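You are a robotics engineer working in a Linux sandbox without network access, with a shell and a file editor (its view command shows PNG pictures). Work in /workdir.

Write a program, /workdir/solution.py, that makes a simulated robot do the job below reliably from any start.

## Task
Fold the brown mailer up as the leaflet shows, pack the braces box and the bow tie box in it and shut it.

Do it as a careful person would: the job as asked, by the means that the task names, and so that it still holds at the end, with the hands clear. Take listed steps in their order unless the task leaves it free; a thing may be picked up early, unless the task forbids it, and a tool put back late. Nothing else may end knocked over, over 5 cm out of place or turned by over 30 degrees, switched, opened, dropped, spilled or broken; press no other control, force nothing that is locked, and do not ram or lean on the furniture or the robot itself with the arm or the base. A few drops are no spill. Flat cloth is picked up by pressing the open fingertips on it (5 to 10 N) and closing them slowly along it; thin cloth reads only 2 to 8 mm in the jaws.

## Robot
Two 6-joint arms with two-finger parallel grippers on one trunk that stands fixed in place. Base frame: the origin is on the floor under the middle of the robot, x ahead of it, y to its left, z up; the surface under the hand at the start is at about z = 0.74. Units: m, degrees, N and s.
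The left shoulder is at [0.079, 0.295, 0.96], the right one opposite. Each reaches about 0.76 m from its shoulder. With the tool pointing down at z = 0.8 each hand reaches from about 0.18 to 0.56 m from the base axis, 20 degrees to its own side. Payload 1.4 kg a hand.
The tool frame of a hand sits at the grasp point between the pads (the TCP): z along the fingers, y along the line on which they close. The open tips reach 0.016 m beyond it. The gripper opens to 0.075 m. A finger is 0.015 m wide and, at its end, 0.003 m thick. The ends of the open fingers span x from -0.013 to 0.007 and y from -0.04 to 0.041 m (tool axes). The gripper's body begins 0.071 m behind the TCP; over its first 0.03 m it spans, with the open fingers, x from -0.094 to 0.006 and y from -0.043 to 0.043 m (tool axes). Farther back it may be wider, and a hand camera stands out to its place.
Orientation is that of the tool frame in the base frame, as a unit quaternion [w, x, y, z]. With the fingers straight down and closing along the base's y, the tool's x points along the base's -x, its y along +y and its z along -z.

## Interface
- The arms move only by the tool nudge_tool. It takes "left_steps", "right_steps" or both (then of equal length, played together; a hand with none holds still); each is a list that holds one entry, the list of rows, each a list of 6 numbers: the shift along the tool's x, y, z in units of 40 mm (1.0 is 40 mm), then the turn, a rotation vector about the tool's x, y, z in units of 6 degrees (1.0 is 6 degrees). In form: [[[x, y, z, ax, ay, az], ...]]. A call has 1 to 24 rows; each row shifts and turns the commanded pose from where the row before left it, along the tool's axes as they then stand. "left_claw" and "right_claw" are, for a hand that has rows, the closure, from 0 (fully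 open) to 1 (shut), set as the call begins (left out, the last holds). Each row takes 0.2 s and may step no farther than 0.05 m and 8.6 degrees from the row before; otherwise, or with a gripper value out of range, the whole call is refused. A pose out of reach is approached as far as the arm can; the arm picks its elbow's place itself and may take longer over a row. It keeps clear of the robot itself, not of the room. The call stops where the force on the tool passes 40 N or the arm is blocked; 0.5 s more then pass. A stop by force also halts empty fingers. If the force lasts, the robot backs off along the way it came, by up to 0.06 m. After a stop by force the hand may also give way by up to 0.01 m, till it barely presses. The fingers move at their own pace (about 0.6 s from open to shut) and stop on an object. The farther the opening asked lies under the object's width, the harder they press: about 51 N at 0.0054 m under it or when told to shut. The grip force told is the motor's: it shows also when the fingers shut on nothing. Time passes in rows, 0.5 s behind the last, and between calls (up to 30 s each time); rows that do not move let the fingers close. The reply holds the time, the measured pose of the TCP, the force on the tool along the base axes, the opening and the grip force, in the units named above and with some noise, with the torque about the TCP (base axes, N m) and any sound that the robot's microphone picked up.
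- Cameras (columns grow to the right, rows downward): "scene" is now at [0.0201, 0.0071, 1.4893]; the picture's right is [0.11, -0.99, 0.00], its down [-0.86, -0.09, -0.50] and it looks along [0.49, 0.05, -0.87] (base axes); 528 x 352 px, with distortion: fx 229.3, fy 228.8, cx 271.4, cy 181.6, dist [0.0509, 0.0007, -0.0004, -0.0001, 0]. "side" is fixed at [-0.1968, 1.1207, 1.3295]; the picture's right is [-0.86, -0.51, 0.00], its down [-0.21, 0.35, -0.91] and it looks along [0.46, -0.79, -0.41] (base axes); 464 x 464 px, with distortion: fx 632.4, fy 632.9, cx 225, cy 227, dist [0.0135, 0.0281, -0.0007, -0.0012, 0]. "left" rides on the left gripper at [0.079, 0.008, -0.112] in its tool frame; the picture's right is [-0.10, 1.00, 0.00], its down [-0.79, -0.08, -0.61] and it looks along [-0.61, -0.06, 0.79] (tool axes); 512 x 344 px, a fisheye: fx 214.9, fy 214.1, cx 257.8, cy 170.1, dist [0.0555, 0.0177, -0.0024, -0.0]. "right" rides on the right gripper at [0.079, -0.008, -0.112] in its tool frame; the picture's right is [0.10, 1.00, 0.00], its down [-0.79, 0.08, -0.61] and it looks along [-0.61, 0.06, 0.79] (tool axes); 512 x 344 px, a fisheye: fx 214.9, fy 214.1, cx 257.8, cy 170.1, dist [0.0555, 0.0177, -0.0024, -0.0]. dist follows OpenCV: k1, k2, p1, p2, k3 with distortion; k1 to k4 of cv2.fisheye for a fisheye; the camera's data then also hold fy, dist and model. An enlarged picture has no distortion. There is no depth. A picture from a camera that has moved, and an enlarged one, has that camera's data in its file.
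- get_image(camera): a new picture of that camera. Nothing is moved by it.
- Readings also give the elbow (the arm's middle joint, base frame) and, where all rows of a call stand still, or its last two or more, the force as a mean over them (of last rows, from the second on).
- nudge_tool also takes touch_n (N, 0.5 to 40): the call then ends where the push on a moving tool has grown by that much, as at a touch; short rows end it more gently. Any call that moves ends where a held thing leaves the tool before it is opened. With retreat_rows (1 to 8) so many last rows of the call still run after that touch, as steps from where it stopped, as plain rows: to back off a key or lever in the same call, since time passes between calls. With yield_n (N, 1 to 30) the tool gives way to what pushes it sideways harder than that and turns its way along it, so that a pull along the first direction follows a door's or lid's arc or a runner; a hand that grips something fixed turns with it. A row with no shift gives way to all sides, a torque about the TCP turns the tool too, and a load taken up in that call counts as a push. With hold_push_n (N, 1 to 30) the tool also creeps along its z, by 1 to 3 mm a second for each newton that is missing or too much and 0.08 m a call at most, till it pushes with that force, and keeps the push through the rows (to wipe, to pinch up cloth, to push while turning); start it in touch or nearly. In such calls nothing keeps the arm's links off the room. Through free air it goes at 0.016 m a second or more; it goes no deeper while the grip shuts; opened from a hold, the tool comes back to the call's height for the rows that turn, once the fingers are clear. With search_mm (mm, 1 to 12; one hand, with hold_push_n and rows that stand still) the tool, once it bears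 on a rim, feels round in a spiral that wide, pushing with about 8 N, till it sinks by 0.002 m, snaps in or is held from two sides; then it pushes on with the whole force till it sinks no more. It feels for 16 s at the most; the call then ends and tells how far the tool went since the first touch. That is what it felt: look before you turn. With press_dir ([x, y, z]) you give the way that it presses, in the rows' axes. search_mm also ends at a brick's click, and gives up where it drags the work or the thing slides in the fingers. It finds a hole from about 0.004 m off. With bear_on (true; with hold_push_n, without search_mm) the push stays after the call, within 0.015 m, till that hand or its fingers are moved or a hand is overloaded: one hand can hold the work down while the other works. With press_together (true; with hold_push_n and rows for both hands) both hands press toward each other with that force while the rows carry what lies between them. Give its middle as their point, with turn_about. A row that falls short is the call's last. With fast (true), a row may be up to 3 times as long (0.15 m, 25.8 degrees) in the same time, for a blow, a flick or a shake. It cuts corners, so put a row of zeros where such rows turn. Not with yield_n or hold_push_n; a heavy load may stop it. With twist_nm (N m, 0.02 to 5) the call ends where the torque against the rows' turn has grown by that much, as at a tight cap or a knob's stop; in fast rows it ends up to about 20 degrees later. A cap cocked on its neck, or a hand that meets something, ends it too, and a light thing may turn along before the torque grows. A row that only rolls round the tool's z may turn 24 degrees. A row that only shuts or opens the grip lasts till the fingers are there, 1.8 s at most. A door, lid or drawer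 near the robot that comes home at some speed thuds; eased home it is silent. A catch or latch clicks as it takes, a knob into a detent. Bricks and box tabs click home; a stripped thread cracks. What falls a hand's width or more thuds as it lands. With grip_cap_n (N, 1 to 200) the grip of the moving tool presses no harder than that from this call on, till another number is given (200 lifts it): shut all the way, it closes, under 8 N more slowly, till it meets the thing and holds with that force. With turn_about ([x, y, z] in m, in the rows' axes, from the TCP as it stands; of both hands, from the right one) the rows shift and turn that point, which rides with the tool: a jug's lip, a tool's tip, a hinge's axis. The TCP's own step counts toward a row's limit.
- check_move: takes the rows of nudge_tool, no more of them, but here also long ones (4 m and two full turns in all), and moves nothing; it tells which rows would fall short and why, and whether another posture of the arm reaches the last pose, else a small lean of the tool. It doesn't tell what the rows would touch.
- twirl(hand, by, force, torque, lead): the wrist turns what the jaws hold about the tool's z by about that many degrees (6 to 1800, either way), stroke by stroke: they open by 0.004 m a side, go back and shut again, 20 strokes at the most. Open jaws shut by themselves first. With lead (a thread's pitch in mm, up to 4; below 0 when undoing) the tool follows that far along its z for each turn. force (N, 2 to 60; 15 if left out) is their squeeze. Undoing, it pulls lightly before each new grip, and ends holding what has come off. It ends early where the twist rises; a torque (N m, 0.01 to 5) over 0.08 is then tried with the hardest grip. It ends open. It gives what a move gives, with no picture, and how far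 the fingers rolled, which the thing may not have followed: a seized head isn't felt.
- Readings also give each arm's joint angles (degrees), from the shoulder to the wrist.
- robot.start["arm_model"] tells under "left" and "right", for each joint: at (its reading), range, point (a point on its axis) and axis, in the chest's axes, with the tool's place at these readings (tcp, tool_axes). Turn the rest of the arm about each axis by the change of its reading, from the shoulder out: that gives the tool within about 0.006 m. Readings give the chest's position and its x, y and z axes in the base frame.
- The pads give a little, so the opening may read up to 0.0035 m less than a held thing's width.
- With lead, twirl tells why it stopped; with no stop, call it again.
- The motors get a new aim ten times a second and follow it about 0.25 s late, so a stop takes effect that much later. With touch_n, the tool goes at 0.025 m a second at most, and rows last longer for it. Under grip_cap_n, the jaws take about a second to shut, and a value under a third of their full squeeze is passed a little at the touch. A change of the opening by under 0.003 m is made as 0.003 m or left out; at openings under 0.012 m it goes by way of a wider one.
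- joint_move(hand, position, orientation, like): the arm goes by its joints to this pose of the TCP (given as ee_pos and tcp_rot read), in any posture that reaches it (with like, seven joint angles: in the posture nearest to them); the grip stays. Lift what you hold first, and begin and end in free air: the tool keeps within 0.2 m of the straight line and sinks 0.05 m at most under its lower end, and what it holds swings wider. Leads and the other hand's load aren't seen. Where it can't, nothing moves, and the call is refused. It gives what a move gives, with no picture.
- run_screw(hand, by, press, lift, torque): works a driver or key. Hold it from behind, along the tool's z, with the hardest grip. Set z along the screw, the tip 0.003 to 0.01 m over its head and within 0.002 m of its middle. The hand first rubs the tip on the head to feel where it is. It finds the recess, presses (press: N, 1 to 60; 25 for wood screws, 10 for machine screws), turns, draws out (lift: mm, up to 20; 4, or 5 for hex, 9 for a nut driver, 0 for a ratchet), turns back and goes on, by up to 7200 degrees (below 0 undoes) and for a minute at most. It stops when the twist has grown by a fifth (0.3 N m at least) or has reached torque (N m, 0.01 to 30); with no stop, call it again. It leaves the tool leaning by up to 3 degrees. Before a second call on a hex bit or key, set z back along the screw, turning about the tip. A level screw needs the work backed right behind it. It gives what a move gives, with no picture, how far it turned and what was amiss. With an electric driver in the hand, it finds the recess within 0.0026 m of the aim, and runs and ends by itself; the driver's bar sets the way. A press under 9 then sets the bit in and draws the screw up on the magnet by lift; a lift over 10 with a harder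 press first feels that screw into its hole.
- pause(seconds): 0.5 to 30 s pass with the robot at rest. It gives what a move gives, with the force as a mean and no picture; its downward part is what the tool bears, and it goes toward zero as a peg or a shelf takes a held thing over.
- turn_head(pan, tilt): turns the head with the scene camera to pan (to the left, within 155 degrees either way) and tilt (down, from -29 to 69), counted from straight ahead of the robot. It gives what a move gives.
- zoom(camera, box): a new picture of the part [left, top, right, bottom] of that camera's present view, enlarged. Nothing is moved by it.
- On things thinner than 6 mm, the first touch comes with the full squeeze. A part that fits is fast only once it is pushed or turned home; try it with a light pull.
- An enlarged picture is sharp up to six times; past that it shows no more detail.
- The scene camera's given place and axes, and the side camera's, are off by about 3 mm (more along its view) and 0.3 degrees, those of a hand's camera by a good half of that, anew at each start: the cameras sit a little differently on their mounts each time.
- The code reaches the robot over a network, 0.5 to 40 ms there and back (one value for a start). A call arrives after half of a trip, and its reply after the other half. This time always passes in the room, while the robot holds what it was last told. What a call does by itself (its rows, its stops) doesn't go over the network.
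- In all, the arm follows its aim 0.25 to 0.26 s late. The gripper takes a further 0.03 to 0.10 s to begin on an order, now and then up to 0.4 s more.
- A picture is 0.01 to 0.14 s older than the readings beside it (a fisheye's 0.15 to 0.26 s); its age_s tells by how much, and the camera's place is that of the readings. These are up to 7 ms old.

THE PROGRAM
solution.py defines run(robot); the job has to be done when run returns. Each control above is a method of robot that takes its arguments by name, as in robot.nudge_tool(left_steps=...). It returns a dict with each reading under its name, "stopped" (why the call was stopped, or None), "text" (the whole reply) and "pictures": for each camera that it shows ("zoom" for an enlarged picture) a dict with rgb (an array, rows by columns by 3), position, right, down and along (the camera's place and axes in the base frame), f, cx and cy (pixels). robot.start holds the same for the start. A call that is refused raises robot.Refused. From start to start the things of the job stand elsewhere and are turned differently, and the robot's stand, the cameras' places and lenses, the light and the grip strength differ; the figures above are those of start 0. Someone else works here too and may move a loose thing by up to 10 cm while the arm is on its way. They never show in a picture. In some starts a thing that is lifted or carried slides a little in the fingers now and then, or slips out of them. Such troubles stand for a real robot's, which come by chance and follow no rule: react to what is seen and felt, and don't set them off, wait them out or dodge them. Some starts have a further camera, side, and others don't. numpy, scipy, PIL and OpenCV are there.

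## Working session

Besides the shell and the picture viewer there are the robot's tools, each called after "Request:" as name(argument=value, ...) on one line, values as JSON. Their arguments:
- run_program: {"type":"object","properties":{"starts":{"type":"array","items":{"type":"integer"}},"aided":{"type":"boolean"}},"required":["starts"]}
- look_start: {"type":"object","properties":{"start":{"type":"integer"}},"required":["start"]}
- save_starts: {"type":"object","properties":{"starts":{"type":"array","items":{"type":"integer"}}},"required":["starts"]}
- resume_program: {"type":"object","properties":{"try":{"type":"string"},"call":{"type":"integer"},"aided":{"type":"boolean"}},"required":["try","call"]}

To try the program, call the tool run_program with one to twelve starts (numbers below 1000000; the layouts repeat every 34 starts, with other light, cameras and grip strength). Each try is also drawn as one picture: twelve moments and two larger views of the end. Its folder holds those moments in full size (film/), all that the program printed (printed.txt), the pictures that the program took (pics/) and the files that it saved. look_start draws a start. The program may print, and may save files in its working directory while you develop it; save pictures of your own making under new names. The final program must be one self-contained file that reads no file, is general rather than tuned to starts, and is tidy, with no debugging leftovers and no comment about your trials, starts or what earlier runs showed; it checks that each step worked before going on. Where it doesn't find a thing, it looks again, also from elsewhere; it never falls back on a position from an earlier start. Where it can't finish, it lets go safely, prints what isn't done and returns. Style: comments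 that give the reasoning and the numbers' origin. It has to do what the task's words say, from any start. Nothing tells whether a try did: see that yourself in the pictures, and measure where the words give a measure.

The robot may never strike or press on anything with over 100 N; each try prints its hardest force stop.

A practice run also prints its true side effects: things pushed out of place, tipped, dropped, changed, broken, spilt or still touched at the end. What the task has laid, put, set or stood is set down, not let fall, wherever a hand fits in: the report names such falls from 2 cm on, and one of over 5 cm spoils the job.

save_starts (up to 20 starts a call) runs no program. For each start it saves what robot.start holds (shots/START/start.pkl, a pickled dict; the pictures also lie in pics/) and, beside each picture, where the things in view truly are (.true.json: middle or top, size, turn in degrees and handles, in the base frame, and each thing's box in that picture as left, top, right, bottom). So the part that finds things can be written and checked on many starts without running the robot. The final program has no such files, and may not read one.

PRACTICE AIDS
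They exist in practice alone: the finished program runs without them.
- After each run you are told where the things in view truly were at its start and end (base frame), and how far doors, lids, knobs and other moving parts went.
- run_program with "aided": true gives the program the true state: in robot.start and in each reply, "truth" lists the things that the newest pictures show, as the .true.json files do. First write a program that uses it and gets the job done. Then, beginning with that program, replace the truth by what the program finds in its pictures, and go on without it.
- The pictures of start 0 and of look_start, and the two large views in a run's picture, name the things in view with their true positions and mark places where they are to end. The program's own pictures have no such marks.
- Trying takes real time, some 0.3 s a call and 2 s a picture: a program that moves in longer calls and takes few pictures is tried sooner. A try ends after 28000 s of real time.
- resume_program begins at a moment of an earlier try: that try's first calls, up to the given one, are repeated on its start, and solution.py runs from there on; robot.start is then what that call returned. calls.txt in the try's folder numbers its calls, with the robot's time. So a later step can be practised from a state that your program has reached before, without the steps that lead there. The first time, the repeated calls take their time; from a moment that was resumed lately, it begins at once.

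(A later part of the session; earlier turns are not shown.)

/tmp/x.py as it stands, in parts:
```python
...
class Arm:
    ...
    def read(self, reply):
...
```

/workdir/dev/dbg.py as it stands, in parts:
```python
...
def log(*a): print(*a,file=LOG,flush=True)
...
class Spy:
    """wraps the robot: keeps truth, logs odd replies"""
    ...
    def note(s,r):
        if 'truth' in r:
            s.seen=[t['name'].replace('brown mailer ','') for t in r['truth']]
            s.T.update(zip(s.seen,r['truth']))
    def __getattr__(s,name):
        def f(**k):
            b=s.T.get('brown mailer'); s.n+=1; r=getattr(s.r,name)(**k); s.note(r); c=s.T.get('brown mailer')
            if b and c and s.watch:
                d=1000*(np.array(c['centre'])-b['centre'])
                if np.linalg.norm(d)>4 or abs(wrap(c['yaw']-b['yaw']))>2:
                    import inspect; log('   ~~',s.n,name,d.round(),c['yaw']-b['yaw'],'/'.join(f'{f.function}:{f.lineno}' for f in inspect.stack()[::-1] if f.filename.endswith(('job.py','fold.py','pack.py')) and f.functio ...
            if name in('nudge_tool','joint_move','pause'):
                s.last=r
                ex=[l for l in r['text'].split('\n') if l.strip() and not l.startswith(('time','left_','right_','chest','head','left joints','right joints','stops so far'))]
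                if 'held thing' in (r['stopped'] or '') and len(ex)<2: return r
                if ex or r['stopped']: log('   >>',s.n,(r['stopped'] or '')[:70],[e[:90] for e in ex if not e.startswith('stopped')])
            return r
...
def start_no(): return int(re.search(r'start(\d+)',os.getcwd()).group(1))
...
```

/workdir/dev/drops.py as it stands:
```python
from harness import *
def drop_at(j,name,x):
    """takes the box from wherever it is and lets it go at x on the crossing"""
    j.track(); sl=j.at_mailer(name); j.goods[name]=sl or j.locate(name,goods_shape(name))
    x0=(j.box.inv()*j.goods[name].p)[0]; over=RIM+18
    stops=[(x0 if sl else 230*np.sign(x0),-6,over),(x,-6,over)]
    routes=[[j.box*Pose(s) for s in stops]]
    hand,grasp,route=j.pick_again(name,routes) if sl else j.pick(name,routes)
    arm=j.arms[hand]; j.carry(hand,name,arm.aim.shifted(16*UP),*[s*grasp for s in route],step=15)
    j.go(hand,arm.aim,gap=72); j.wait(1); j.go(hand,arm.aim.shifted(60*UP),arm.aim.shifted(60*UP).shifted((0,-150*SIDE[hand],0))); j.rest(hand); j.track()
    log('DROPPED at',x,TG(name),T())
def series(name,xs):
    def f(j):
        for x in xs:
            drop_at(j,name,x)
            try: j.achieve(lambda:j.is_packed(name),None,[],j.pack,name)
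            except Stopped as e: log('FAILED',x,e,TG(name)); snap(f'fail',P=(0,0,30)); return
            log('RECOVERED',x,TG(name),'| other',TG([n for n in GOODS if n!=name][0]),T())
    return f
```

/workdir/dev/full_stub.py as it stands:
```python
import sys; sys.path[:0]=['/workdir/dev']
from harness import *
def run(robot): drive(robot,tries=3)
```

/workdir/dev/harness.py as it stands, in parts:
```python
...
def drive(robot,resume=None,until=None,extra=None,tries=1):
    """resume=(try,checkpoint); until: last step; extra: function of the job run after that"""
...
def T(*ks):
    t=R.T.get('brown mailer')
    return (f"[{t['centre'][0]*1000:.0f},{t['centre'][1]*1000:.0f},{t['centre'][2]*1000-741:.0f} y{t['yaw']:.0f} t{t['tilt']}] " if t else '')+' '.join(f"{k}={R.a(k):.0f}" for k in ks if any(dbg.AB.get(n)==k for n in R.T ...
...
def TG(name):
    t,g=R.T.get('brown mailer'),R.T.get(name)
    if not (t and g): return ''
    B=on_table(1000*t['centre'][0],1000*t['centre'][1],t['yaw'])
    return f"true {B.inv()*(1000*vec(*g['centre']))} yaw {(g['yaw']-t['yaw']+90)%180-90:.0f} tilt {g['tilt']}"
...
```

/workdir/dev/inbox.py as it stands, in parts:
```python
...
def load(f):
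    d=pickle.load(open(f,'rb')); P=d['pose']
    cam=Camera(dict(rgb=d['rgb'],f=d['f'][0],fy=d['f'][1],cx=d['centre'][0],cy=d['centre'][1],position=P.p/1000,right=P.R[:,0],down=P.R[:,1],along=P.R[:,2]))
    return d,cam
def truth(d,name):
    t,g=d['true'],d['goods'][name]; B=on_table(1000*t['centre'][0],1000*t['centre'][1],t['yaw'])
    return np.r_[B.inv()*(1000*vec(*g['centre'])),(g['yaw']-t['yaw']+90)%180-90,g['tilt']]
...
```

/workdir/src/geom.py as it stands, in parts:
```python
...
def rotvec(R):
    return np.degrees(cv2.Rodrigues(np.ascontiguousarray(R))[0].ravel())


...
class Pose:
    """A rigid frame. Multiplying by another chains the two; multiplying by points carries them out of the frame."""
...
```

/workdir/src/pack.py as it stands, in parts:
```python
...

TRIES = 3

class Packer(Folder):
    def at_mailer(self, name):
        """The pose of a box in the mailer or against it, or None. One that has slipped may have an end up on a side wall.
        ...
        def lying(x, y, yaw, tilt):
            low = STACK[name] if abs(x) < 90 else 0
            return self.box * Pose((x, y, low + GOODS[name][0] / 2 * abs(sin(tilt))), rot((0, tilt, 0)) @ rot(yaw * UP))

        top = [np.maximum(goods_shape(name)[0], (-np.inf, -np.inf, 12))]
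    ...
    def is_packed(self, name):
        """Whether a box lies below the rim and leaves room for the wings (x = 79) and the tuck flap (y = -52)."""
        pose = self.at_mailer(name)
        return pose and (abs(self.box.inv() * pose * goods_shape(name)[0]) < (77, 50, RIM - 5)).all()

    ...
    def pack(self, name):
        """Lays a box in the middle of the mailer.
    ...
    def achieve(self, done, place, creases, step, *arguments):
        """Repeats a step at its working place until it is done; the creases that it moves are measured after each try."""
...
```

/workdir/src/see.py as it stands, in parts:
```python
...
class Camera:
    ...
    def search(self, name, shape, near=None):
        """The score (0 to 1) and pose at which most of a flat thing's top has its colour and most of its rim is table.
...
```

```bash
cd /workdir && sed -n '/DROPPED at -120/,$p' runs/129_start85/log.txt | cut -c1-190; tail -62 runs/129_start85/calls.txt | cut -c1-150 | grep -nE 'stop|left the' | head
```

```text
DROPPED at -120 true [-124.9   -6.4   47. ] yaw 0 tilt 43 [383,1,0 y-92 t0] 
  share braces box 0.88 [-121.8   -2.8   43.5] [ -1.4 -37.3   4.1] true [-124.9   -6.4   47. ] yaw 0 tilt 43
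  share braces box 0.88 [-121.8   -2.8   43.5] [ -1.4 -37.3   4.1] true [-124.9   -6.4   47. ] yaw 0 tilt 43
  gap 52.8
  down False left 25.8 [230.1  -8.7  55.4] [383,1,0 y-92 t0]  true [-219.    -4.6    9. ] yaw -3 tilt 0
  track [383.5   1.  -93. ] [383,1,0 y-92 t0]  
  share braces box 0.0 [-34.6  60.3  63.6] [ 22.4 -82.9 -24.4] true [-219.    -4.6    9. ] yaw -3 tilt 0
  share braces box 0.0 [-34.6  60.3  63.6] [ 22.4 -82.9 -24.4] true [-219.    -4.6    9. ] yaw -3 tilt 0
  locate braces box 0.94 [388. 220. 740.]
  near by braces box 0.7 [-3.2  4.   0. ] 1
  gap 51.7
  in hand braces box [[2], [-8]]
  down False left 33.8 [155.2  -7.5  87.7] [383,1,0 y-92 t0]  true [-197.    -2.9    9. ] yaw -1 tilt 0
  track [383.8   0.8 -92.7] [383,1,0 y-92 t0]  
  share braces box 0.89 [-197.3   -3.4    9.4] [ 0.  -0.3 -0.8] true [-197.    -2.9    9. ] yaw -1 tilt 0
  share braces box 0.89 [-197.3   -3.4    9.4] [ 0.  -0.3 -0.8] true [-197.    -2.9    9. ] yaw -1 tilt 0
  locate braces box 0.91 [392. 200. 740.]
  near by braces box 0.66 [-1.4  4.4  0. ] 1
  gap 51.7
  in hand braces box [[4], [-16]]
  down False left 36.8 [201.7  -3.9  20.3] [383,1,0 y-92 t0]  true [-197.    -3.9    9. ] yaw -3 tilt 0
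  track [383.7   1.  -92.9] [383,1,0 y-92 t0]  
  share braces box 0.89 [-197.5   -5.     9.1] [ 0.  -0.1 -2.2] true [-197.    -3.9    9. ] yaw -3 tilt 0
FAILED -120 it did not hold in 3 tries true [-197.    -3.9    9. ] yaw -3 tilt 0
== extra call 889 t 1378
```

```bash
cd /workdir && sed -i 's/^TRIES = 3/TRIES = 4/' src/pack.py && sed -i 's/tries=3/tries=4/' dev/full_stub.py && cat > solution.py <<'E'
import sys; sys.path[:0]=['/workdir/dev']
from drops import *
def f(j):
    n='braces box'
    j.achieve(lambda:j.is_packed(n),None,[],j.pack,n); log('PACKED',TG(n))
    series(n,[-120,-195,-215,-135,100,-97])(j)
def run(robot): drive(robot,resume=('129_start85','extra','survey'),until='survey',tries=4,extra=f)
E
```

```text
(no output)
```

Request:
resume_program(try="129_start85", call=889, aided=true)

```text
start 85: the program ran to its end; ended at 1762 s after 199 calls; force stops 0; side effects: wj braces was dropped, not set down; braces box was let fall 7 cm into its place; picture: runs/130_start85/film.png
truly, at the start (base frame, m): brown mailer middle [0.453, 0.07, 0.741], turned -151.0 degrees; braces box middle [0.453, -0.288, 0.749], turned -117.0 degrees; brown mailer inside top [0.455, 0.067, 0.743], turned -151.0 degrees; bow tie box middle [0.425, 0.322, 0.749], turned 155.0 degrees; brown mailer right inner wall middle [0.286, -0.023, 0.741], turned to 0.0 degrees (shut 90.0, open 0.0); brown mailer right wall top middle [0.315, -0.006, 0.741], turned to 0.0 degrees (shut 90.0, open 0.0); brown mailer right outer wall middle [0.345, 0.01, 0.741], turned to -0.0 degrees (shut 90.0, open 0.0); brown mailer right back ear middle [0.394, -0.061, 0.741], turned to 0.0 degrees (shut 90.0, open 0.0); brown mailer right front ear middle [0.311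, 0.089, 0.741], turned to -0.0 degrees (shut 90.0, open 0.0); brown mailer right lid wing middle [0.446, -0.132, 0.741], turned to 0.0 degrees (shut 90.0, open 0.0); brown mailer back wall middle [0.496, -0.006, 0.741], turned to -0.0 degrees (shut 90.0, open 0.0); brown mailer front wall middle [0.411, 0.146, 0.741], turned to 0.0 degrees (shut 90.0, open 0.0); brown mailer lid middle [0.537, -0.081, 0.741], turned to -0.0 degrees (shut 90.0, open 0.0); brown mailer tuck flap middle [0.577, -0.152, 0.741], turned to -0.0 degrees (shut 90.0, open 0.0); brown mailer left back ear middle [0.595, 0.051, 0.741], turned to 0.0 degrees (shut 90.0, open 0.0); brown mailer left outer wall middle [0.562, 0.13, 0.741], turned to -0.0 degrees (shut 90.0, open 0.0)
truly, at the end (base frame, m): brown mailer middle [0.387, -0.003, 0.741], turned -89.0 degrees; braces box middle [0.388, 0.0, 0.752], turned -89.0 degrees; brown mailer inside top [0.391, -0.003, 0.743], turned -89.0 degrees; bow tie box middle [0.424, 0.37, 0.749], turned -180.0 degrees; brown mailer right wall top middle [0.388, -0.093, 0.803], turned to 86.6 degrees (shut 90.0, open 0.0); brown mailer left wall top middle [0.385, 0.087, 0.803], turned to 89.6 degrees (shut 90.0, open 0.0); brown mailer right lid wing middle [0.465, -0.084, 0.859], turned to 88.2 degrees (shut 90.0, open 0.0); brown mailer left lid wing middle [0.463, 0.085, 0.859], turned to 78.8 degrees (shut 90.0, open 0.0); brown mailer right outer wall middle [0.388, -0.096, 0.772], turned to 89.5 degrees (shut 90.0, open 0.0); brown mailer left outer wall middle [0.385, 0.091, 0.772], turned to 89.5 degrees (shut 90.0, open 0.0); brown mailer right inner wall middle [0.388, -0.089, 0.773], turned to 92.7 degrees (shut 90.0, open 0.0); brown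 mailer left inner wall middle [0.385, 0.083, 0.773], turned to 89.8 degrees (shut 90.0, open 0.0); brown mailer right back ear middle [0.42, -0.093, 0.771], turned to 89.5 degrees (shut 90.0, open 0.0)
truly, parts that move: brown mailer right inner wall turns from 90 (shut) to 0 (open) degrees: 0 at the start, 0 to 92.7 on the way, 92.7 at the end; brown mailer right wall top turns from 90 (shut) to 0 (open) degrees: 0 at the start, 0 to 88 on the way, 86.6 at the end; brown mailer right outer wall turns from 90 (shut) to 0 (open) degrees: -0 at the start, -0 to 89.9 on the way, 89.5 at the end; brown mailer right back ear turns from 90 (shut) to 0 (open) degrees: 0 at the start, 0 to 89.5 on the way, 89.5 at the end; brown mailer right front ear turns from 90 (shut) to 0 (open) degrees: -0 at the start, -0 to 89.5 on the way, 89.5 at the end; brown mailer right lid wing turns from 90 (shut) to 0 (open) degrees: 0 at the start, 0 to 94.3 on the way, 88.2 at the end; brown mailer back wall turns from 90 (shut) to 0 (open) degrees: -0 at the start, -0 to 89.5 on the way, 89.4 at the end; brown mailer front wall turns from 90 (shut) to 0 (open) degrees: 0 at the start, 0 to 89.6 on the way, 89.3 at the end
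```

```bash
cd /workdir && dev/LL '^  (track|share|gap|near by|locate|in hand|down True)'
```

```text
runs/130_start85
  grip 8.7 [ 91.9 -19.1  37.5] [405,59,1 y-83 t0] 
   ~~ 896 nudge_tool [-23. -58.   0.] -6.0 achieve:181/pack:51/bring:149/shift:139
PACKED true [ 3.  -1.1 12. ] yaw 1 tilt 0
DROPPED at -120 true [-123.2   -7.9   48. ] yaw 0 tilt 43 [382,1,0 y-89 t0] 
  down False left 31.8 [-0.2  1.9 87.7] [383,1,0 y-89 t0]  true [ 2.9 -4.1 12. ] yaw 3 tilt 0
RECOVERED -120 true [ 2.9 -4.1 12. ] yaw 3 tilt 0 | other true [-368.2   47.4    9. ] yaw 89 tilt 0 [383,1,0 y-89 t0] 
DROPPED at -195 true [-196.1   -6.6    9. ] yaw 2 tilt 0 [383,1,0 y-89 t0] 
RECOVERED -195 true [-1. -2. 12.] yaw 0 tilt 0 | other true [-369.2   47.5    9. ] yaw 89 tilt 0 [383,0,0 y-89 t0] 
DROPPED at -215 true [-216.1   -6.2    9. ] yaw 1 tilt 0 [384,0,0 y-89 t0] 
RECOVERED -215 true [-1. -1. 12.] yaw 0 tilt 0 | other true [-369.2   46.5    9. ] yaw 89 tilt 0 [384,0,0 y-89 t0] 
DROPPED at -135 true [-143.2   -8.5   41. ] yaw 1 tilt 34 [384,-1,0 y-89 t0] 
RECOVERED -135 true [-2. -2. 12.] yaw -3 tilt 0 | other true [-370.2   46.5    9. ] yaw 89 tilt 0 [384,-1,0 y-89 t0] 
DROPPED at 100 true [108.9  -7.9  57. ] yaw 0 tilt 61 [384,1,0 y-89 t0] 
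RECOVERED 100 true [ 3.  -0.1 12. ] yaw -1 tilt 0 | other true [-368.2   46.4    9. ] yaw 89 tilt 0 [384,1,0 y-89 t0] 
   ~~ 1061 nudge_tool [ 0. -6.  0.] 1.0 
DROPPED at -97 true [-110.3   -6.2   55. ] yaw 0 tilt 57 [386,-5,0 y-88 t0] 
RECOVERED -97 true [-3.   1.1 12. ] yaw 0 tilt 0 | other true [-372.3   43.5    9. ] yaw 89 tilt 0 [387,-3,0 y-89 t0] 
== extra call 1088 t 1762
```

```bash
cd /workdir && python3 - <<'E'
s=open('dev/dbg.py').read()
s=s.replace("b=s.T.get('brown mailer'); s.n+=1; r=getattr(s.r,name)(**k); s.note(r); c=s.T.get('brown mailer')\n",
"""b=s.T.get('brown mailer'); w0={n:s.T[n]['now'] for n in s.T if 'wing' in n or n=='lid'}; s.n+=1; r=getattr(s.r,name)(**k); s.note(r); c=s.T.get('brown mailer')
            if getattr(type(s),'wings',0):
                for n,a in w0.items():
                    if abs(s.T[n]['now']-a)>2: import inspect; log('   ww',s.n,n,a,s.T[n]['now'],'/'.join(f'{f.function}:{f.lineno}' for f in inspect.stack()[::-1] if f.filename.endswith(('job.py','fold.py','pack.py','drops.py')) and f.function!='go'))
""")
open('dev/dbg.py','w').write(s)
E
cat > solution.py <<'E'
import sys; sys.path[:0]=['/workdir/dev']
from drops import *
Spy.wings=1
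def run(robot): drive(robot,resume=(f'117_start{start_no()}','pack1','survey'),until='survey',tries=4,extra=series('bow tie box',[-28,-50,-80,-100,-125,45,70,85,105,125]))
E
```

```text
(no output)
```

Request:
resume_program(try="117_start90", call=563, aided=true)

```text
start 90: the program ran to its end; ended at 1286 s after 251 calls; force stops 0; side effects: wj bow tie was dropped, not set down; bow tie box was let fall 5 cm into its place; picture: runs/131_start90/film.png
truly, at the start (base frame, m): brown mailer middle [0.406, -0.064, 0.741], turned 33.0 degrees; braces box middle [0.365, -0.403, 0.749], turned -88.0 degrees; brown mailer inside top [0.404, -0.061, 0.743], turned 33.0 degrees; bow tie box middle [0.398, 0.392, 0.749], turned 108.0 degrees; brown mailer left outer wall middle [0.302, -0.131, 0.741], turned to -0.0 degrees (shut 90.0, open 0.0); brown mailer left wall top middle [0.273, -0.149, 0.741], turned to 0.0 degrees (shut 90.0, open 0.0); brown mailer left inner wall middle [0.245, -0.167, 0.741], turned to 0.0 degrees (shut 90.0, open 0.0); brown mailer left front ear middle [0.356, -0.198, 0.741], turned to -0.0 degrees (shut 90.0, open 0.0); brown mailer left back ear middle [0.263, -0.054, 0.741], turned to 0.0 degrees (shut 90.0, open 0.0); brown mailer front wall middle [0.453, -0.137, 0.741], turned to 0.0 degrees (shut 90.0, open 0.0); brown mailer back wall middle [0.359, 0.009, 0.741], turned to -0.0 degrees (shut 90.0, open 0.0); brown mailer left lid wing middle [0.224, 0.025, 0.741], turned to 0.0 degrees (shut 90.0, open 0.0); brown mailer tuck flap middle [0.268, 0.15, 0.741], turned to -0.0 degrees (shut 90.0, open 0.0); brown mailer lid middle [0.313, 0.081, 0.741], turned to -0.0 degrees (shut 90.0, open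 0.0); brown mailer right outer wall middle [0.51, 0.003, 0.741], turned to -0.0 degrees (shut 90.0, open 0.0); brown mailer right front ear middle [0.549, -0.074, 0.741], turned to -0.0 degrees (shut 90.0, open 0.0)
truly, at the end (base frame, m): brown mailer middle [0.397, -0.042, 0.741], turned -92.0 degrees; braces box middle [0.395, -0.036, 0.752], turned 89.0 degrees; brown mailer inside top [0.401, -0.042, 0.743], turned -92.0 degrees; bow tie box middle [0.395, -0.046, 0.77], turned 89.0 degrees; brown mailer right wall top middle [0.394, -0.132, 0.803], turned to 88.9 degrees (shut 90.0, open 0.0); brown mailer right lid wing middle [0.47, -0.126, 0.859], turned to 92.3 degrees (shut 90.0, open 0.0); brown mailer right front ear middle [0.362, -0.131, 0.771], turned to 89.5 degrees (shut 90.0, open 0.0); brown mailer right outer wall middle [0.394, -0.135, 0.772], turned to 89.5 degrees (shut 90.0, open 0.0); brown mailer right inner wall middle [0.394, -0.128, 0.773], turned to 90.4 degrees (shut 90.0, open 0.0); brown mailer right back ear middle [0.426, -0.133, 0.771], turned to 89.5 degrees (shut 90.0, open 0.0)
truly, parts that move: brown mailer left outer wall turns from 90 (shut) to 0 (open) degrees: -0 at the start, -0.1 to 90.4 on the way, 89.5 at the end; brown mailer left wall top turns from 90 (shut) to 0 (open) degrees: 0 at the start, -0.1 to 98.5 on the way, 87.9 at the end; brown mailer left inner wall turns from 90 (shut) to 0 (open) degrees: 0 at the start, 0 to 109.6 on the way, 91.4 at the end; brown mailer left front ear turns from 90 (shut) to 0 (open) degrees: -0 at the start, -8.1 to 147.2 on the way, 89.5 at the end; brown mailer left back ear turns from 90 (shut) to 0 (open) degrees: 0 at the start, -48.5 to 141.8 on the way, 89.5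 at the end; brown mailer front wall turns from 90 (shut) to 0 (open) degrees: 0 at the start, 0 to 142.4 on the way, 89.2 at the end; brown mailer back wall turns from 90 (shut) to 0 (open) degrees: -0 at the start, -0.3 to 153.8 on the way, 89.5 at the end; brown mailer left lid wing turns from 90 (shut) to 0 (open) degrees: 0 at the start, 0 to 158.5 on the way, 93 at the end
```

```bash
cd /workdir && dev/LL '^  (track|share|gap|near by|locate|in hand|down True)'
```

```text
runs/131_start90
DROPPED at -28 true [-29.1  -7.5  30. ] yaw -1 tilt 0 [393,-4,0 y-89 t0] 
  TROUBLE the bow tie box could not be taken up again ['pack:57']
RECOVERED -28 true [-2.9  3.1 30. ] yaw 0 tilt 0 | other true [ 2. -1. 12.] yaw -1 tilt 0 [392,-4,0 y-89 t0] 
DROPPED at -50 true [-47.1  -8.2  54. ] yaw -1 tilt 27 [392,-4,0 y-89 t0] 
RECOVERED -50 true [-2. -1. 30.] yaw 1 tilt 0 | other true [ 2. -1. 12.] yaw -1 tilt 0 [392,-4,0 y-89 t0] 
DROPPED at -80 true [-67.1  -6.8  61. ] yaw 0 tilt 36 [392,-4,0 y-89 t0] 
RECOVERED -80 true [-2.  1. 30.] yaw 1 tilt 0 | other true [ 3.  -2.1 12. ] yaw -1 tilt 0 [392,-3,0 y-89 t0] 
DROPPED at -100 true [-109.1   -7.1   54. ] yaw 0 tilt 66 [392,-4,0 y-89 t0] 
   ~~ 672 nudge_tool [  8. -25.   0.] 4.0 achieve:181/pack:61/carry:416
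RECOVERED -100 true [-2.   0.2 30. ] yaw 1 tilt 0 | other true [ 1.8 -2.2 12. ] yaw -1 tilt 0 [400,-29,0 y-85 t0] 
DROPPED at -125 true [-134.1   -6.3   42. ] yaw -1 tilt 40 [400,-29,0 y-85 t0] 
RECOVERED -125 true [-1.8  2.2 30. ] yaw 0 tilt 0 | other true [ 1.8 -2.2 12. ] yaw -1 tilt 0 [400,-29,0 y-85 t0] 
   ~~ 712 joint_move [  1. -12.   0.] -6.0 pick_again:36
DROPPED at 45 true [37.  -1.4 52. ] yaw 1 tilt 24 [401,-41,0 y-91 t0] 
RECOVERED 45 true [ 4.   0.1 30. ] yaw -5 tilt 0 | other true [-5.  -2.1 12. ] yaw 1 tilt 0 [401,-41,0 y-91 t0] 
DROPPED at 70 true [66.1 -7.8 60. ] yaw 0 tilt 36 [401,-41,0 y-91 t0] 
RECOVERED 70 true [ 0. -1. 30.] yaw 0 tilt 0 | other true [-5.  -2.1 12. ] yaw 1 tilt 0 [401,-41,0 y-91 t0] 
DROPPED at 85 true [61.1 -4.9 58. ] yaw 0 tilt 33 [401,-41,0 y-91 t0] 
RECOVERED 85 true [ 0. -2. 30.] yaw -1 tilt 0 | other true [-5.  -2.1 12. ] yaw 1 tilt 0 [401,-41,0 y-91 t0] 
DROPPED at 105 true [ 13.2 -13.8  30. ] yaw -3 tilt 0 [401,-41,0 y-91 t0] 
RECOVERED 105 true [ 13.2 -13.8  30. ] yaw -3 tilt 0 | other true [-5.  -2.1 12. ] yaw 1 tilt 0 [401,-41,0 y-91 t0] 
   ~~ 796 nudge_tool [-4. -1.  0.] -1.0 pick_again:38/grasp:380
DROPPED at 125 true [132.    3.6  43. ] yaw 0 tilt 41 [397,-42,0 y-92 t0] 
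RECOVERED 125 true [ 4.1 -1.9 30. ] yaw 1 tilt 0 | other true [-5.9 -2.2 12. ] yaw 1 tilt 0 [397,-42,0 y-92 t0] 
== extra call 814 t 1286
```

```bash
cd /workdir && sed -n '/DROPPED at -28/,/RECOVERED -28/p' runs/131_start90/log.txt | cut -c1-140; cat > solution.py <<'E'
import sys; sys.path[:0]=['/workdir/dev']
from drops import *
Spy.wings=1
def run(robot): drive(robot,resume=(f'117_start{start_no()}','tuck','survey'),until='survey',tries=4,extra=series('braces box',[24,55,84,112,135,-45,-80,-100,-120]))
E
```

```text
DROPPED at -28 true [-29.1  -7.5  30. ] yaw -1 tilt 0 [393,-4,0 y-89 t0] 
  share bow tie box 0.76 [-29.  -13.4  40.8] [ 0.5 11.5  5.4] true [-29.1  -7.5  30. ] yaw -1 tilt 0
  share bow tie box 0.76 [-29.  -13.4  40.8] [ 0.5 11.5  5.4] true [-29.1  -7.5  30. ] yaw -1 tilt 0
  gap 0.0
  TROUBLE the bow tie box could not be taken up again ['pack:57']
  track [386.    0.3 -89. ] [393,-4,0 y-89 t0]  
  share bow tie box 0.77 [-27.7   6.5  32.5] [-0.1 -2.6  2.8] true [-27.9   7.5  30. ] yaw 3 tilt 0
  share bow tie box 0.77 [-27.7   6.5  32.5] [-0.1 -2.6  2.8] true [-27.9   7.5  30. ] yaw 3 tilt 0
  gap 53.6
  down True left 53.6 [ 2.1  1.3 29.9] [392,-4,0 y-89 t0]  true [-3.   2.1 32. ] yaw 0 tilt 4
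  track [385.9   0.9 -88.9] [392,-4,0 y-89 t0]  
  share bow tie box 0.77 [-2.3  1.6 30.5] [0.  0.6 0.3] true [-2.9  3.1 30. ] yaw 0 tilt 0
RECOVERED -28 true [-2.9  3.1 30. ] yaw 0 tilt 0 | other true [ 2. -1. 12.] yaw -1 tilt 0 [392,-4,0 y-89 t0] 
```

Request:
resume_program(try="117_start88", call=577, aided=true)

```text
start 88: the program ran to its end; ended at 1268 s after 238 calls; force stops 0; side effects: wj braces was dropped, not set down; braces box was let fall 7 cm into its place; picture: runs/132_start88/film.png
truly, at the start (base frame, m): brown mailer middle [0.427, 0.084, 0.741], turned -65.0 degrees; braces box middle [0.435, -0.225, 0.749], turned -173.0 degrees; brown mailer inside top [0.431, 0.086, 0.743], turned -65.0 degrees; bow tie box middle [0.479, 0.365, 0.749], turned 11.0 degrees; brown mailer right front ear middle [0.397, -0.056, 0.741], turned to -0.0 degrees (shut 90.0, open 0.0); brown mailer front wall middle [0.348, 0.047, 0.741], turned to 0.0 degrees (shut 90.0, open 0.0); brown mailer right outer wall middle [0.479, -0.029, 0.741], turned to -0.0 degrees (shut 90.0, open 0.0); brown mailer left front ear middle [0.301, 0.152, 0.741], turned to -0.0 degrees (shut 90.0, open 0.0); brown mailer right wall top middle [0.493, -0.059, 0.741], turned to 0.0 degrees (shut 90.0, open 0.0); brown mailer right inner wall middle [0.507, -0.09, 0.741], turned to 0.0 degrees (shut 90.0, open 0.0); brown mailer left outer wall middle [0.375, 0.196, 0.741], turned to -0.0 degrees (shut 90.0, open 0.0); brown mailer left inner wall middle [0.347, 0.257, 0.741], turned to 0.0 degrees (shut 90.0, open 0.0); brown mailer right back ear middle [0.553, 0.016, 0.741], turned to 0.0 degrees (shut 90.0, open 0.0); brown mailer back wall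 middle [0.506, 0.121, 0.741], turned to -0.0 degrees (shut 90.0, open 0.0); brown mailer left wall top middle [0.361, 0.227, 0.741], turned to 0.0 degrees (shut 90.0, open 0.0); brown mailer left back ear middle [0.456, 0.224, 0.741], turned to 0.0 degrees (shut 90.0, open 0.0)
truly, at the end (base frame, m): brown mailer middle [0.379, -0.01, 0.741], turned -91.0 degrees; braces box middle [0.376, 0.001, 0.752], turned -95.0 degrees; brown mailer inside top [0.383, -0.01, 0.743], turned -91.0 degrees; bow tie box middle [0.487, 0.368, 0.749], turned 0.0 degrees; brown mailer right wall top middle [0.377, -0.1, 0.803], turned to 83.4 degrees (shut 90.0, open 0.0); brown mailer right lid wing middle [0.452, -0.093, 0.86], turned to 92.8 degrees (shut 90.0, open 0.0); brown mailer right front ear middle [0.345, -0.1, 0.771], turned to 89.5 degrees (shut 90.0, open 0.0); brown mailer right outer wall middle [0.376, -0.104, 0.772], turned to 89.6 degrees (shut 90.0, open 0.0); brown mailer left wall top middle [0.381, 0.08, 0.803], turned to 82.7 degrees (shut 90.0, open 0.0); brown mailer right inner wall middle [0.377, -0.097, 0.773], turned to 95.9 degrees (shut 90.0, open 0.0); brown mailer left lid wing middle [0.456, 0.069, 0.86], turned to 93.2 degrees (shut 90.0, open 0.0); brown mailer right back ear middle [0.408, -0.101, 0.771], turned to 89.5 degrees (shut 90.0, open 0.0); brown mailer left front ear middle [0.349, 0.081, 0.771], turned to 89.5 degrees (shut 90.0, open 0.0); brown mailer left outer wall middle [0.381, 0.083, 0.772], turned to 89.6 degrees (shut 90.0, open 0.0); brown mailer left inner wall middle [0.38, 0.076, 0.773], turned to 96.5 degrees (shut 90.0, open 0.0); brown mailer left back ear middle [0.412, 0.079, 0.771], turned to 89.5 degrees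 (shut 90.0, open 0.0)
truly, parts that move: brown mailer right front ear turns from 90 (shut) to 0 (open) degrees: -0 at the start, -27.6 to 150.2 on the way, 89.5 at the end; brown mailer front wall turns from 90 (shut) to 0 (open) degrees: 0 at the start, 0 to 146.3 on the way, 89.3 at the end; brown mailer right outer wall turns from 90 (shut) to 0 (open) degrees: -0 at the start, -0.2 to 90.4 on the way, 89.6 at the end; brown mailer left front ear turns from 90 (shut) to 0 (open) degrees: -0 at the start, -19.6 to 145.2 on the way, 89.5 at the end; brown mailer right wall top turns from 90 (shut) to 0 (open) degrees: 0 at the start, -0.1 to 98 on the way, 83.4 at the end; brown mailer right inner wall turns from 90 (shut) to 0 (open) degrees: 0 at the start, -2 to 109.7 on the way, 95.9 at the end; brown mailer left outer wall turns from 90 (shut) to 0 (open) degrees: -0 at the start, -0 to 90.4 on the way, 89.6 at the end; brown mailer left inner wall turns from 90 (shut) to 0 (open) degrees: 0 at the start, 0 to 107 on the way, 96.5 at the end
```

```bash
cd /workdir && dev/LL '^  (track|share|gap|near by|locate|in hand|down True)'
```

```text
runs/132_start88
DROPPED at 24 true [ 24. -11.  12.] yaw 0 tilt 0 [390,-2,0 y-90 t0] 
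RECOVERED 24 true [ 1.  2. 12.] yaw 0 tilt 0 | other true [-373.7   92.5    9. ] yaw -89 tilt 0 [388,-4,0 y-91 t0] 
DROPPED at 55 true [50.1 -6.1 47. ] yaw 0 tilt 38 [388,-4,0 y-91 t0] 
RECOVERED 55 true [ 1. -1. 12.] yaw -1 tilt 0 | other true [-373.7   93.5    9. ] yaw -89 tilt 0 [387,-4,0 y-91 t0] 
DROPPED at 84 true [72.2 -8.7 58. ] yaw 0 tilt 57 [387,-5,0 y-91 t0] 
RECOVERED 84 true [-0.1  1.  12. ] yaw 2 tilt 0 | other true [-378.9   84.3    9. ] yaw -87 tilt 0 [383,-6,0 y-93 t0] 
DROPPED at 112 true [115.6  -9.   52. ] yaw 0 tilt 50 [383,-6,0 y-93 t0] 
RECOVERED 112 true [ 3.  -0.8 12. ] yaw 0 tilt 0 | other true [-378.9   84.3    9. ] yaw -87 tilt 0 [383,-6,0 y-93 t0] 
DROPPED at 135 true [144.7 -10.4  41. ] yaw -1 tilt 34 [383,-4,0 y-93 t0] 
RECOVERED 135 true [ 3.2 -2.8 12. ] yaw 3 tilt 0 | other true [-376.9   84.4    9. ] yaw -87 tilt 0 [383,-4,0 y-93 t0] 
DROPPED at -45 true [-41.6  -9.2  44. ] yaw 0 tilt 35 [383,-4,0 y-93 t0] 
RECOVERED -45 true [-1.9 -1.1 12. ] yaw 1 tilt 0 | other true [-377.    85.4    9. ] yaw -87 tilt 0 [382,-4,0 y-93 t0] 
DROPPED at -80 true [-71.6  -9.8  58. ] yaw 0 tilt 56 [382,-4,0 y-93 t0] 
   ~~ 754 nudge_tool [-4.  1.  0.] 1.0 achieve:181/pack:65
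RECOVERED -80 true [ 0.9  2.  12. ] yaw -1 tilt 0 | other true [-373.6   97.     9. ] yaw -88 tilt 0 [377,-2,0 y-92 t0] 
   ~~ 765 nudge_tool [ 0. -9.  0.] 1.0 
DROPPED at -100 true [-112.8  -10.    54. ] yaw 0 tilt 54 [378,-11,0 y-91 t0] 
RECOVERED -100 true [-1. -2. 12.] yaw 0 tilt 0 | other true [-378.8  102.4    9. ] yaw -89 tilt 0 [378,-9,0 y-91 t0] 
DROPPED at -120 true [-122.9   -8.1   48. ] yaw 0 tilt 44 [378,-10,0 y-91 t0] 
RECOVERED -120 true [-10.9  -3.2  12. ] yaw -4 tilt 0 | other true [-379.8  101.4    9. ] yaw -89 tilt 0 [379,-10,0 y-91 t0] 
== extra call 815 t 1268
```

```bash
cd /workdir && python3 - <<'E'
s=open('src/pack.py').read()
s=s.replace('''            low = STACK[name] if abs(x) < 90 else 0
            return self.box * Pose((x, y, low + GOODS[name][0] / 2 * abs(sin(tilt))), rot((0, tilt, 0)) @ rot(yaw * UP))
''','''            tilt *= abs(tilt) > 15  # with one end 43 mm up or more it slopes by over 20 degrees, and else not at all
            z = STACK[name] * (abs(x) < 90) + GOODS[name][0] / 2 * abs(sin(tilt))
            return self.box * Pose((x, y, z), rot((0, tilt, 0)) @ rot(yaw * UP))
''')
open('src/pack.py','w').write(s)
E
python3 - <<'E'
import sys,glob; sys.path[:0]=['/workdir/dev']
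from inbox import *
import builtins; builtins.log=lambda *a:None; builtins.TG=lambda n:''
E={}
for f in sorted(glob.glob('/workdir/runs/1[23][9012]_*/d_*.pkl')):
    if not re.search('runs/(129|130|131|132)',f): continue
    d,cam=load(f); name='bow tie box' if '131_' in f else 'braces box'
    if not d['goods'][name]: continue
    t=truth(d,name)
    if abs(t[0])>145: continue
    j=Packer.__new__(Packer); j.view=cam; j.box=d['box']; P=j.at_mailer(name)
    if not P: print('missed',f,t); continue
    r=rotvec(j.box.R.T@P.R); e=np.r_[j.box.inv()*(P*(0,0,9)),r[2],abs(r[1])]-t
    E.setdefault((name,'flat' if t[4]<5 else 'in' if abs(t[0])<90 else 'out'),[]).append(e)
for n,e in E.items(): e=np.array(e); print(n,len(e),'min',e.min(0),'max',e.max(0))
E
cp dev/full_stub.py solution.py
```

```text
('braces box', 'flat') 55 min [-1.   0.9  0.  -1.7  0. ] max [0.9 4.1 0.  1.3 0. ]
('braces box', 'in') 11 min [-4.7  3.3 -4.4 -1.3 -6.2] max [ 4.4  7.1 -2.2  0.9 -3.5]
('braces box', 'out') 11 min [-5.1  3.6 -4.3 -4.7 -5.7] max [ 5.6  7.6 -2.1  5.4 -4.8]
('bow tie box', 'flat') 21 min [-1.1 -7.5 -0.  -0.6  0. ] max [ 1.1  1.3 14.2  8.1 15.3]
('bow tie box', 'in') 6 min [ -2.7  -1.7 -24.  -13.  -27. ] max [ 2.3  9.2 -1.2 11.1 -2.6]
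('bow tie box', 'out') 3 min [-4.9 -6.8 -3.2 -3.1 -5.2] max [20.2  0.1 22.1  1.3  6.2]
```

Request:
run_program(starts=[95,96,97,98,99,100,101,102,103,104,105,106], aided=true)

```text
start 95: the program ran to its end; ended at 990 s after 639 calls; force stops 1, the hardest at 40 N; side effects: none; picture: runs/133_start95/film.png
truly, at the start (base frame, m): brown mailer middle [0.444, -0.098, 0.741], turned -143.0 degrees; braces box middle [0.353, -0.501, 0.749], turned -168.0 degrees; brown mailer inside top [0.446, -0.101, 0.743], turned -143.0 degrees; bow tie box middle [0.364, 0.126, 0.749], turned -154.0 degrees; brown mailer right front ear middle [0.301, -0.099, 0.741], turned to -0.0 degrees (shut 90.0, open 0.0); brown mailer front wall middle [0.392, -0.029, 0.741], turned to 0.0 degrees (shut 90.0, open 0.0); brown mailer right outer wall middle [0.345, -0.173, 0.741], turned to -0.0 degrees (shut 90.0, open 0.0); brown mailer left front ear middle [0.484, 0.04, 0.741], turned to -0.0 degrees (shut 90.0, open 0.0); brown mailer right wall top middle [0.318, -0.193, 0.741], turned to 0.0 degrees (shut 90.0, open 0.0); brown mailer right inner wall middle [0.292, -0.213, 0.741], turned to 0.0 degrees (shut 90.0, open 0.0); brown mailer left outer wall middle [0.543, -0.023, 0.741], turned to -0.0 degrees (shut 90.0, open 0.0); brown mailer right back ear middle [0.404, -0.236, 0.741], turned to 0.0 degrees (shut 90.0, open 0.0); brown mailer back wall middle [0.497, -0.168, 0.741], turned to -0.0 degrees (shut 90.0, open 0.0); brown mailer left wall top middle [0.57, -0.003, 0.741], turned to 0.0 degrees (shut 90.0, open 0.0); brown mailer left inner wall middle [0.597, 0.017, 0.741], turned to 0.0 degrees (shut 90.0, open 0.0); brown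 mailer left back ear middle [0.587, -0.097, 0.741], turned to 0.0 degrees (shut 90.0, open 0.0)
truly, at the end (base frame, m): brown mailer middle [0.377, 0.001, 0.741], turned -91.0 degrees; braces box middle [0.375, -0.001, 0.752], turned -91.0 degrees; brown mailer inside top [0.381, 0.001, 0.743], turned -91.0 degrees; bow tie box middle [0.377, 0.008, 0.77], turned 89.0 degrees; brown mailer right wall top middle [0.375, -0.089, 0.802], turned to 90.5 degrees (shut 90.0, open 0.0); brown mailer left wall top middle [0.378, 0.092, 0.803], turned to 90.0 degrees (shut 90.0, open 0.0); brown mailer right front ear middle [0.343, -0.088, 0.771], turned to 89.5 degrees (shut 90.0, open 0.0); brown mailer right outer wall middle [0.375, -0.092, 0.772], turned to 89.5 degrees (shut 90.0, open 0.0); brown mailer left front ear middle [0.346, 0.092, 0.771], turned to 89.5 degrees (shut 90.0, open 0.0); brown mailer left outer wall middle [0.378, 0.095, 0.772], turned to 89.5 degrees (shut 90.0, open 0.0); brown mailer right inner wall middle [0.375, -0.085, 0.772], turned to 88.8 degrees (shut 90.0, open 0.0); brown mailer right lid wing middle [0.376, -0.08, 0.778], turned to 92.3 degrees (shut 90.0, open 0.0); brown mailer left inner wall middle [0.378, 0.088, 0.773], turned to 89.3 degrees (shut 90.0, open 0.0); brown mailer left lid wing middle [0.379, 0.082, 0.778], turned to 93.3 degrees (shut 90.0, open 0.0); brown mailer right back ear middle [0.406, -0.089, 0.77], turned to 89.5 degrees (shut 90.0, open 0.0); brown mailer left back ear middle [0.409, 0.091, 0.77], turned to 89.5 degrees (shut 90.0, open 0.0)
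truly, parts that move: brown mailer right front ear turns from 90 (shut) to 0 (open) degrees: -0 at the start, -32.9 to 149.9 on the way, 89.5 at the end; brown mailer front wall turns from 90 (shut) to 0 (open) degrees: 0 at the start, 0 to 148.2 on the way, 89.2 at the end; brown mailer right outer wall turns from 90 (shut) to 0 (open) degrees: -0 at the start, -0.2 to 90.4 on the way, 89.5 at the end; brown mailer left front ear turns from 90 (shut) to 0 (open) degrees: -0 at the start, -24.5 to 147.2 on the way, 89.5 at the end; brown mailer right wall top turns from 90 (shut) to 0 (open) degrees: 0 at the start, -0.2 to 98.3 on the way, 90.5 at the end; brown mailer right inner wall turns from 90 (shut) to 0 (open) degrees: 0 at the start, -2.2 to 109 on the way, 88.8 at the end; brown mailer left outer wall turns from 90 (shut) to 0 (open) degrees: -0 at the start, -0 to 90.4 on the way, 89.5 at the end; brown mailer right back ear turns from 90 (shut) to 0 (open) degrees: 0 at the start, -49.3 to 139.9 on the way, 89.5 at the end

start 96: the program ran to its end; ended at 930 s after 593 calls; force stops 0; side effects: none; picture: runs/133_start96/film.png
truly, at the start (base frame, m): brown mailer middle [0.462, -0.128, 0.741], turned -37.0 degrees; braces box middle [0.458, -0.461, 0.749], turned -90.0 degrees; brown mailer inside top [0.464, -0.124, 0.743], turned -37.0 degrees; bow tie box middle [0.357, 0.131, 0.749], turned -82.0 degrees; brown mailer left inner wall middle [0.31, -0.012, 0.741], turned to 0.0 degrees (shut 90.0, open 0.0); brown mailer left wall top middle [0.336, -0.032, 0.741], turned to 0.0 degrees (shut 90.0, open 0.0); brown mailer left outer wall middle [0.363, -0.052, 0.741], turned to -0.0 degrees (shut 90.0, open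 0.0); brown mailer left front ear middle [0.319, -0.126, 0.741], turned to -0.0 degrees (shut 90.0, open 0.0); brown mailer left back ear middle [0.422, 0.01, 0.741], turned to 0.0 degrees (shut 90.0, open 0.0); brown mailer left lid wing middle [0.484, 0.073, 0.741], turned to 0.0 degrees (shut 90.0, open 0.0); brown mailer front wall middle [0.409, -0.197, 0.741], turned to 0.0 degrees (shut 90.0, open 0.0); brown mailer back wall middle [0.515, -0.058, 0.741], turned to -0.0 degrees (shut 90.0, open 0.0); brown mailer lid middle [0.566, 0.01, 0.741], turned to -0.0 degrees (shut 90.0, open 0.0); brown mailer tuck flap middle [0.616, 0.075, 0.741], turned to -0.0 degrees (shut 90.0, open 0.0); brown mailer right outer wall middle [0.56, -0.203, 0.741], turned to -0.0 degrees (shut 90.0, open 0.0); brown mailer right front ear middle [0.501, -0.265, 0.741], turned to -0.0 degrees (shut 90.0, open 0.0)
truly, at the end (base frame, m): brown mailer middle [0.374, 0.007, 0.741], turned -93.0 degrees; braces box middle [0.373, 0.006, 0.752], turned 87.0 degrees; brown mailer inside top [0.378, 0.006, 0.743], turned -93.0 degrees; bow tie box middle [0.372, 0.011, 0.77], turned -93.0 degrees; brown mailer left wall top middle [0.379, 0.097, 0.803], turned to 82.6 degrees (shut 90.0, open 0.0); brown mailer right wall top middle [0.37, -0.083, 0.803], turned to 89.5 degrees (shut 90.0, open 0.0); brown mailer left front ear middle [0.347, 0.098, 0.771], turned to 89.5 degrees (shut 90.0, open 0.0); brown mailer left outer wall middle [0.379, 0.1, 0.772], turned to 89.6 degrees (shut 90.0, open 0.0); brown mailer left inner wall middle [0.379, 0.093, 0.773], turned to 96.6 degrees (shut 90.0, open 0.0); brown mailer left lid wing middle [0.379, 0.087, 0.778], turned to 93.7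 degrees (shut 90.0, open 0.0); brown mailer right outer wall middle [0.37, -0.087, 0.772], turned to 89.5 degrees (shut 90.0, open 0.0); brown mailer right front ear middle [0.338, -0.082, 0.771], turned to 89.5 degrees (shut 90.0, open 0.0); brown mailer left back ear middle [0.41, 0.095, 0.77], turned to 89.5 degrees (shut 90.0, open 0.0); brown mailer right inner wall middle [0.37, -0.08, 0.773], turned to 89.8 degrees (shut 90.0, open 0.0); brown mailer right lid wing middle [0.371, -0.074, 0.778], turned to 92.4 degrees (shut 90.0, open 0.0); brown mailer right back ear middle [0.401, -0.085, 0.77], turned to 89.5 degrees (shut 90.0, open 0.0)
truly, parts that move: brown mailer left inner wall turns from 90 (shut) to 0 (open) degrees: 0 at the start, 0 to 98.9 on the way, 96.6 at the end; brown mailer left wall top turns from 90 (shut) to 0 (open) degrees: 0 at the start, 0 to 99.3 on the way, 82.6 at the end; brown mailer left outer wall turns from 90 (shut) to 0 (open) degrees: -0 at the start, -0 to 90.4 on the way, 89.6 at the end; brown mailer left front ear turns from 90 (shut) to 0 (open) degrees: -0 at the start, -17.2 to 146.7 on the way, 89.5 at the end; brown mailer left back ear turns from 90 (shut) to 0 (open) degrees: 0 at the start, -46.9 to 135.7 on the way, 89.5 at the end; brown mailer left lid wing turns from 90 (shut) to 0 (open) degrees: 0 at the start, 0 to 158.5 on the way, 93.7 at the end; brown mailer front wall turns from 90 (shut) to 0 (open) degrees: 0 at the start, 0 to 145.5 on the way, 89.2 at the end; brown mailer back wall turns from 90 (shut) to 0 (open) degrees: -0 at the start, -0.3 to 153.4 on the way, 91.2 at the end

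start 97: the program ran to its end; ended at 986 s after 649 calls; force stops 0; side effects: none; picture: runs/133_start97/film.png
truly, at the start (base frame, m): brown mailer middle [0.49, -0.205, 0.741], turned 38.0 degrees; braces box middle [0.405, -0.464, 0.749], turned -39.0 degrees; brown mailer inside top [0.488, -0.202, 0.743], turned 38.0 degrees; bow tie box middle [0.497, 0.139, 0.749], turned -120.0 degrees; brown mailer left inner wall middle [0.34, -0.323, 0.741], turned to 0.0 degrees (shut 90.0, open 0.0); brown mailer left wall top middle [0.366, -0.303, 0.741], turned to 0.0 degrees (shut 90.0, open 0.0); brown mailer left outer wall middle [0.393, -0.282, 0.741], turned to -0.0 degrees (shut 90.0, open 0.0); brown mailer left front ear middle [0.452, -0.344, 0.741], turned to -0.0 degrees (shut 90.0, open 0.0); brown mailer tuck flap middle [0.334, -0.005, 0.741], turned to -0.0 degrees (shut 90.0, open 0.0); brown mailer left back ear middle [0.347, -0.209, 0.741], turned to 0.0 degrees (shut 90.0, open 0.0)
truly, at the end (base frame, m): brown mailer middle [0.374, -0.003, 0.741], turned -90.0 degrees; braces box middle [0.372, -0.002, 0.752], turned 90.0 degrees; brown mailer inside top [0.378, -0.003, 0.743], turned -90.0 degrees; bow tie box middle [0.375, 0.002, 0.77], turned 89.0 degrees; brown mailer right wall top middle [0.373, -0.093, 0.803], turned to 86.4 degrees (shut 90.0, open 0.0); brown mailer left wall top middle [0.374, 0.088, 0.803], turned to 81.1 degrees (shut 90.0, open 0.0); brown mailer right front ear middle [0.342, -0.093, 0.771], turned to 89.5 degrees (shut 90.0, open 0.0); brown mailer right outer wall middle [0.373, -0.096, 0.772], turned to 89.6 degrees (shut 90.0, open 0.0); brown mailer right inner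 wall middle [0.373, -0.089, 0.773], turned to 92.9 degrees (shut 90.0, open 0.0); brown mailer left front ear middle [0.342, 0.088, 0.771], turned to 89.5 degrees (shut 90.0, open 0.0); brown mailer left outer wall middle [0.374, 0.091, 0.772], turned to 89.6 degrees (shut 90.0, open 0.0); brown mailer right lid wing middle [0.374, -0.083, 0.778], turned to 93.7 degrees (shut 90.0, open 0.0); brown mailer right back ear middle [0.404, -0.093, 0.77], turned to 89.5 degrees (shut 90.0, open 0.0); brown mailer left inner wall middle [0.374, 0.084, 0.774], turned to 98.1 degrees (shut 90.0, open 0.0); brown mailer left lid wing middle [0.375, 0.078, 0.778], turned to 93.2 degrees (shut 90.0, open 0.0); brown mailer left back ear middle [0.405, 0.087, 0.77], turned to 89.5 degrees (shut 90.0, open 0.0)
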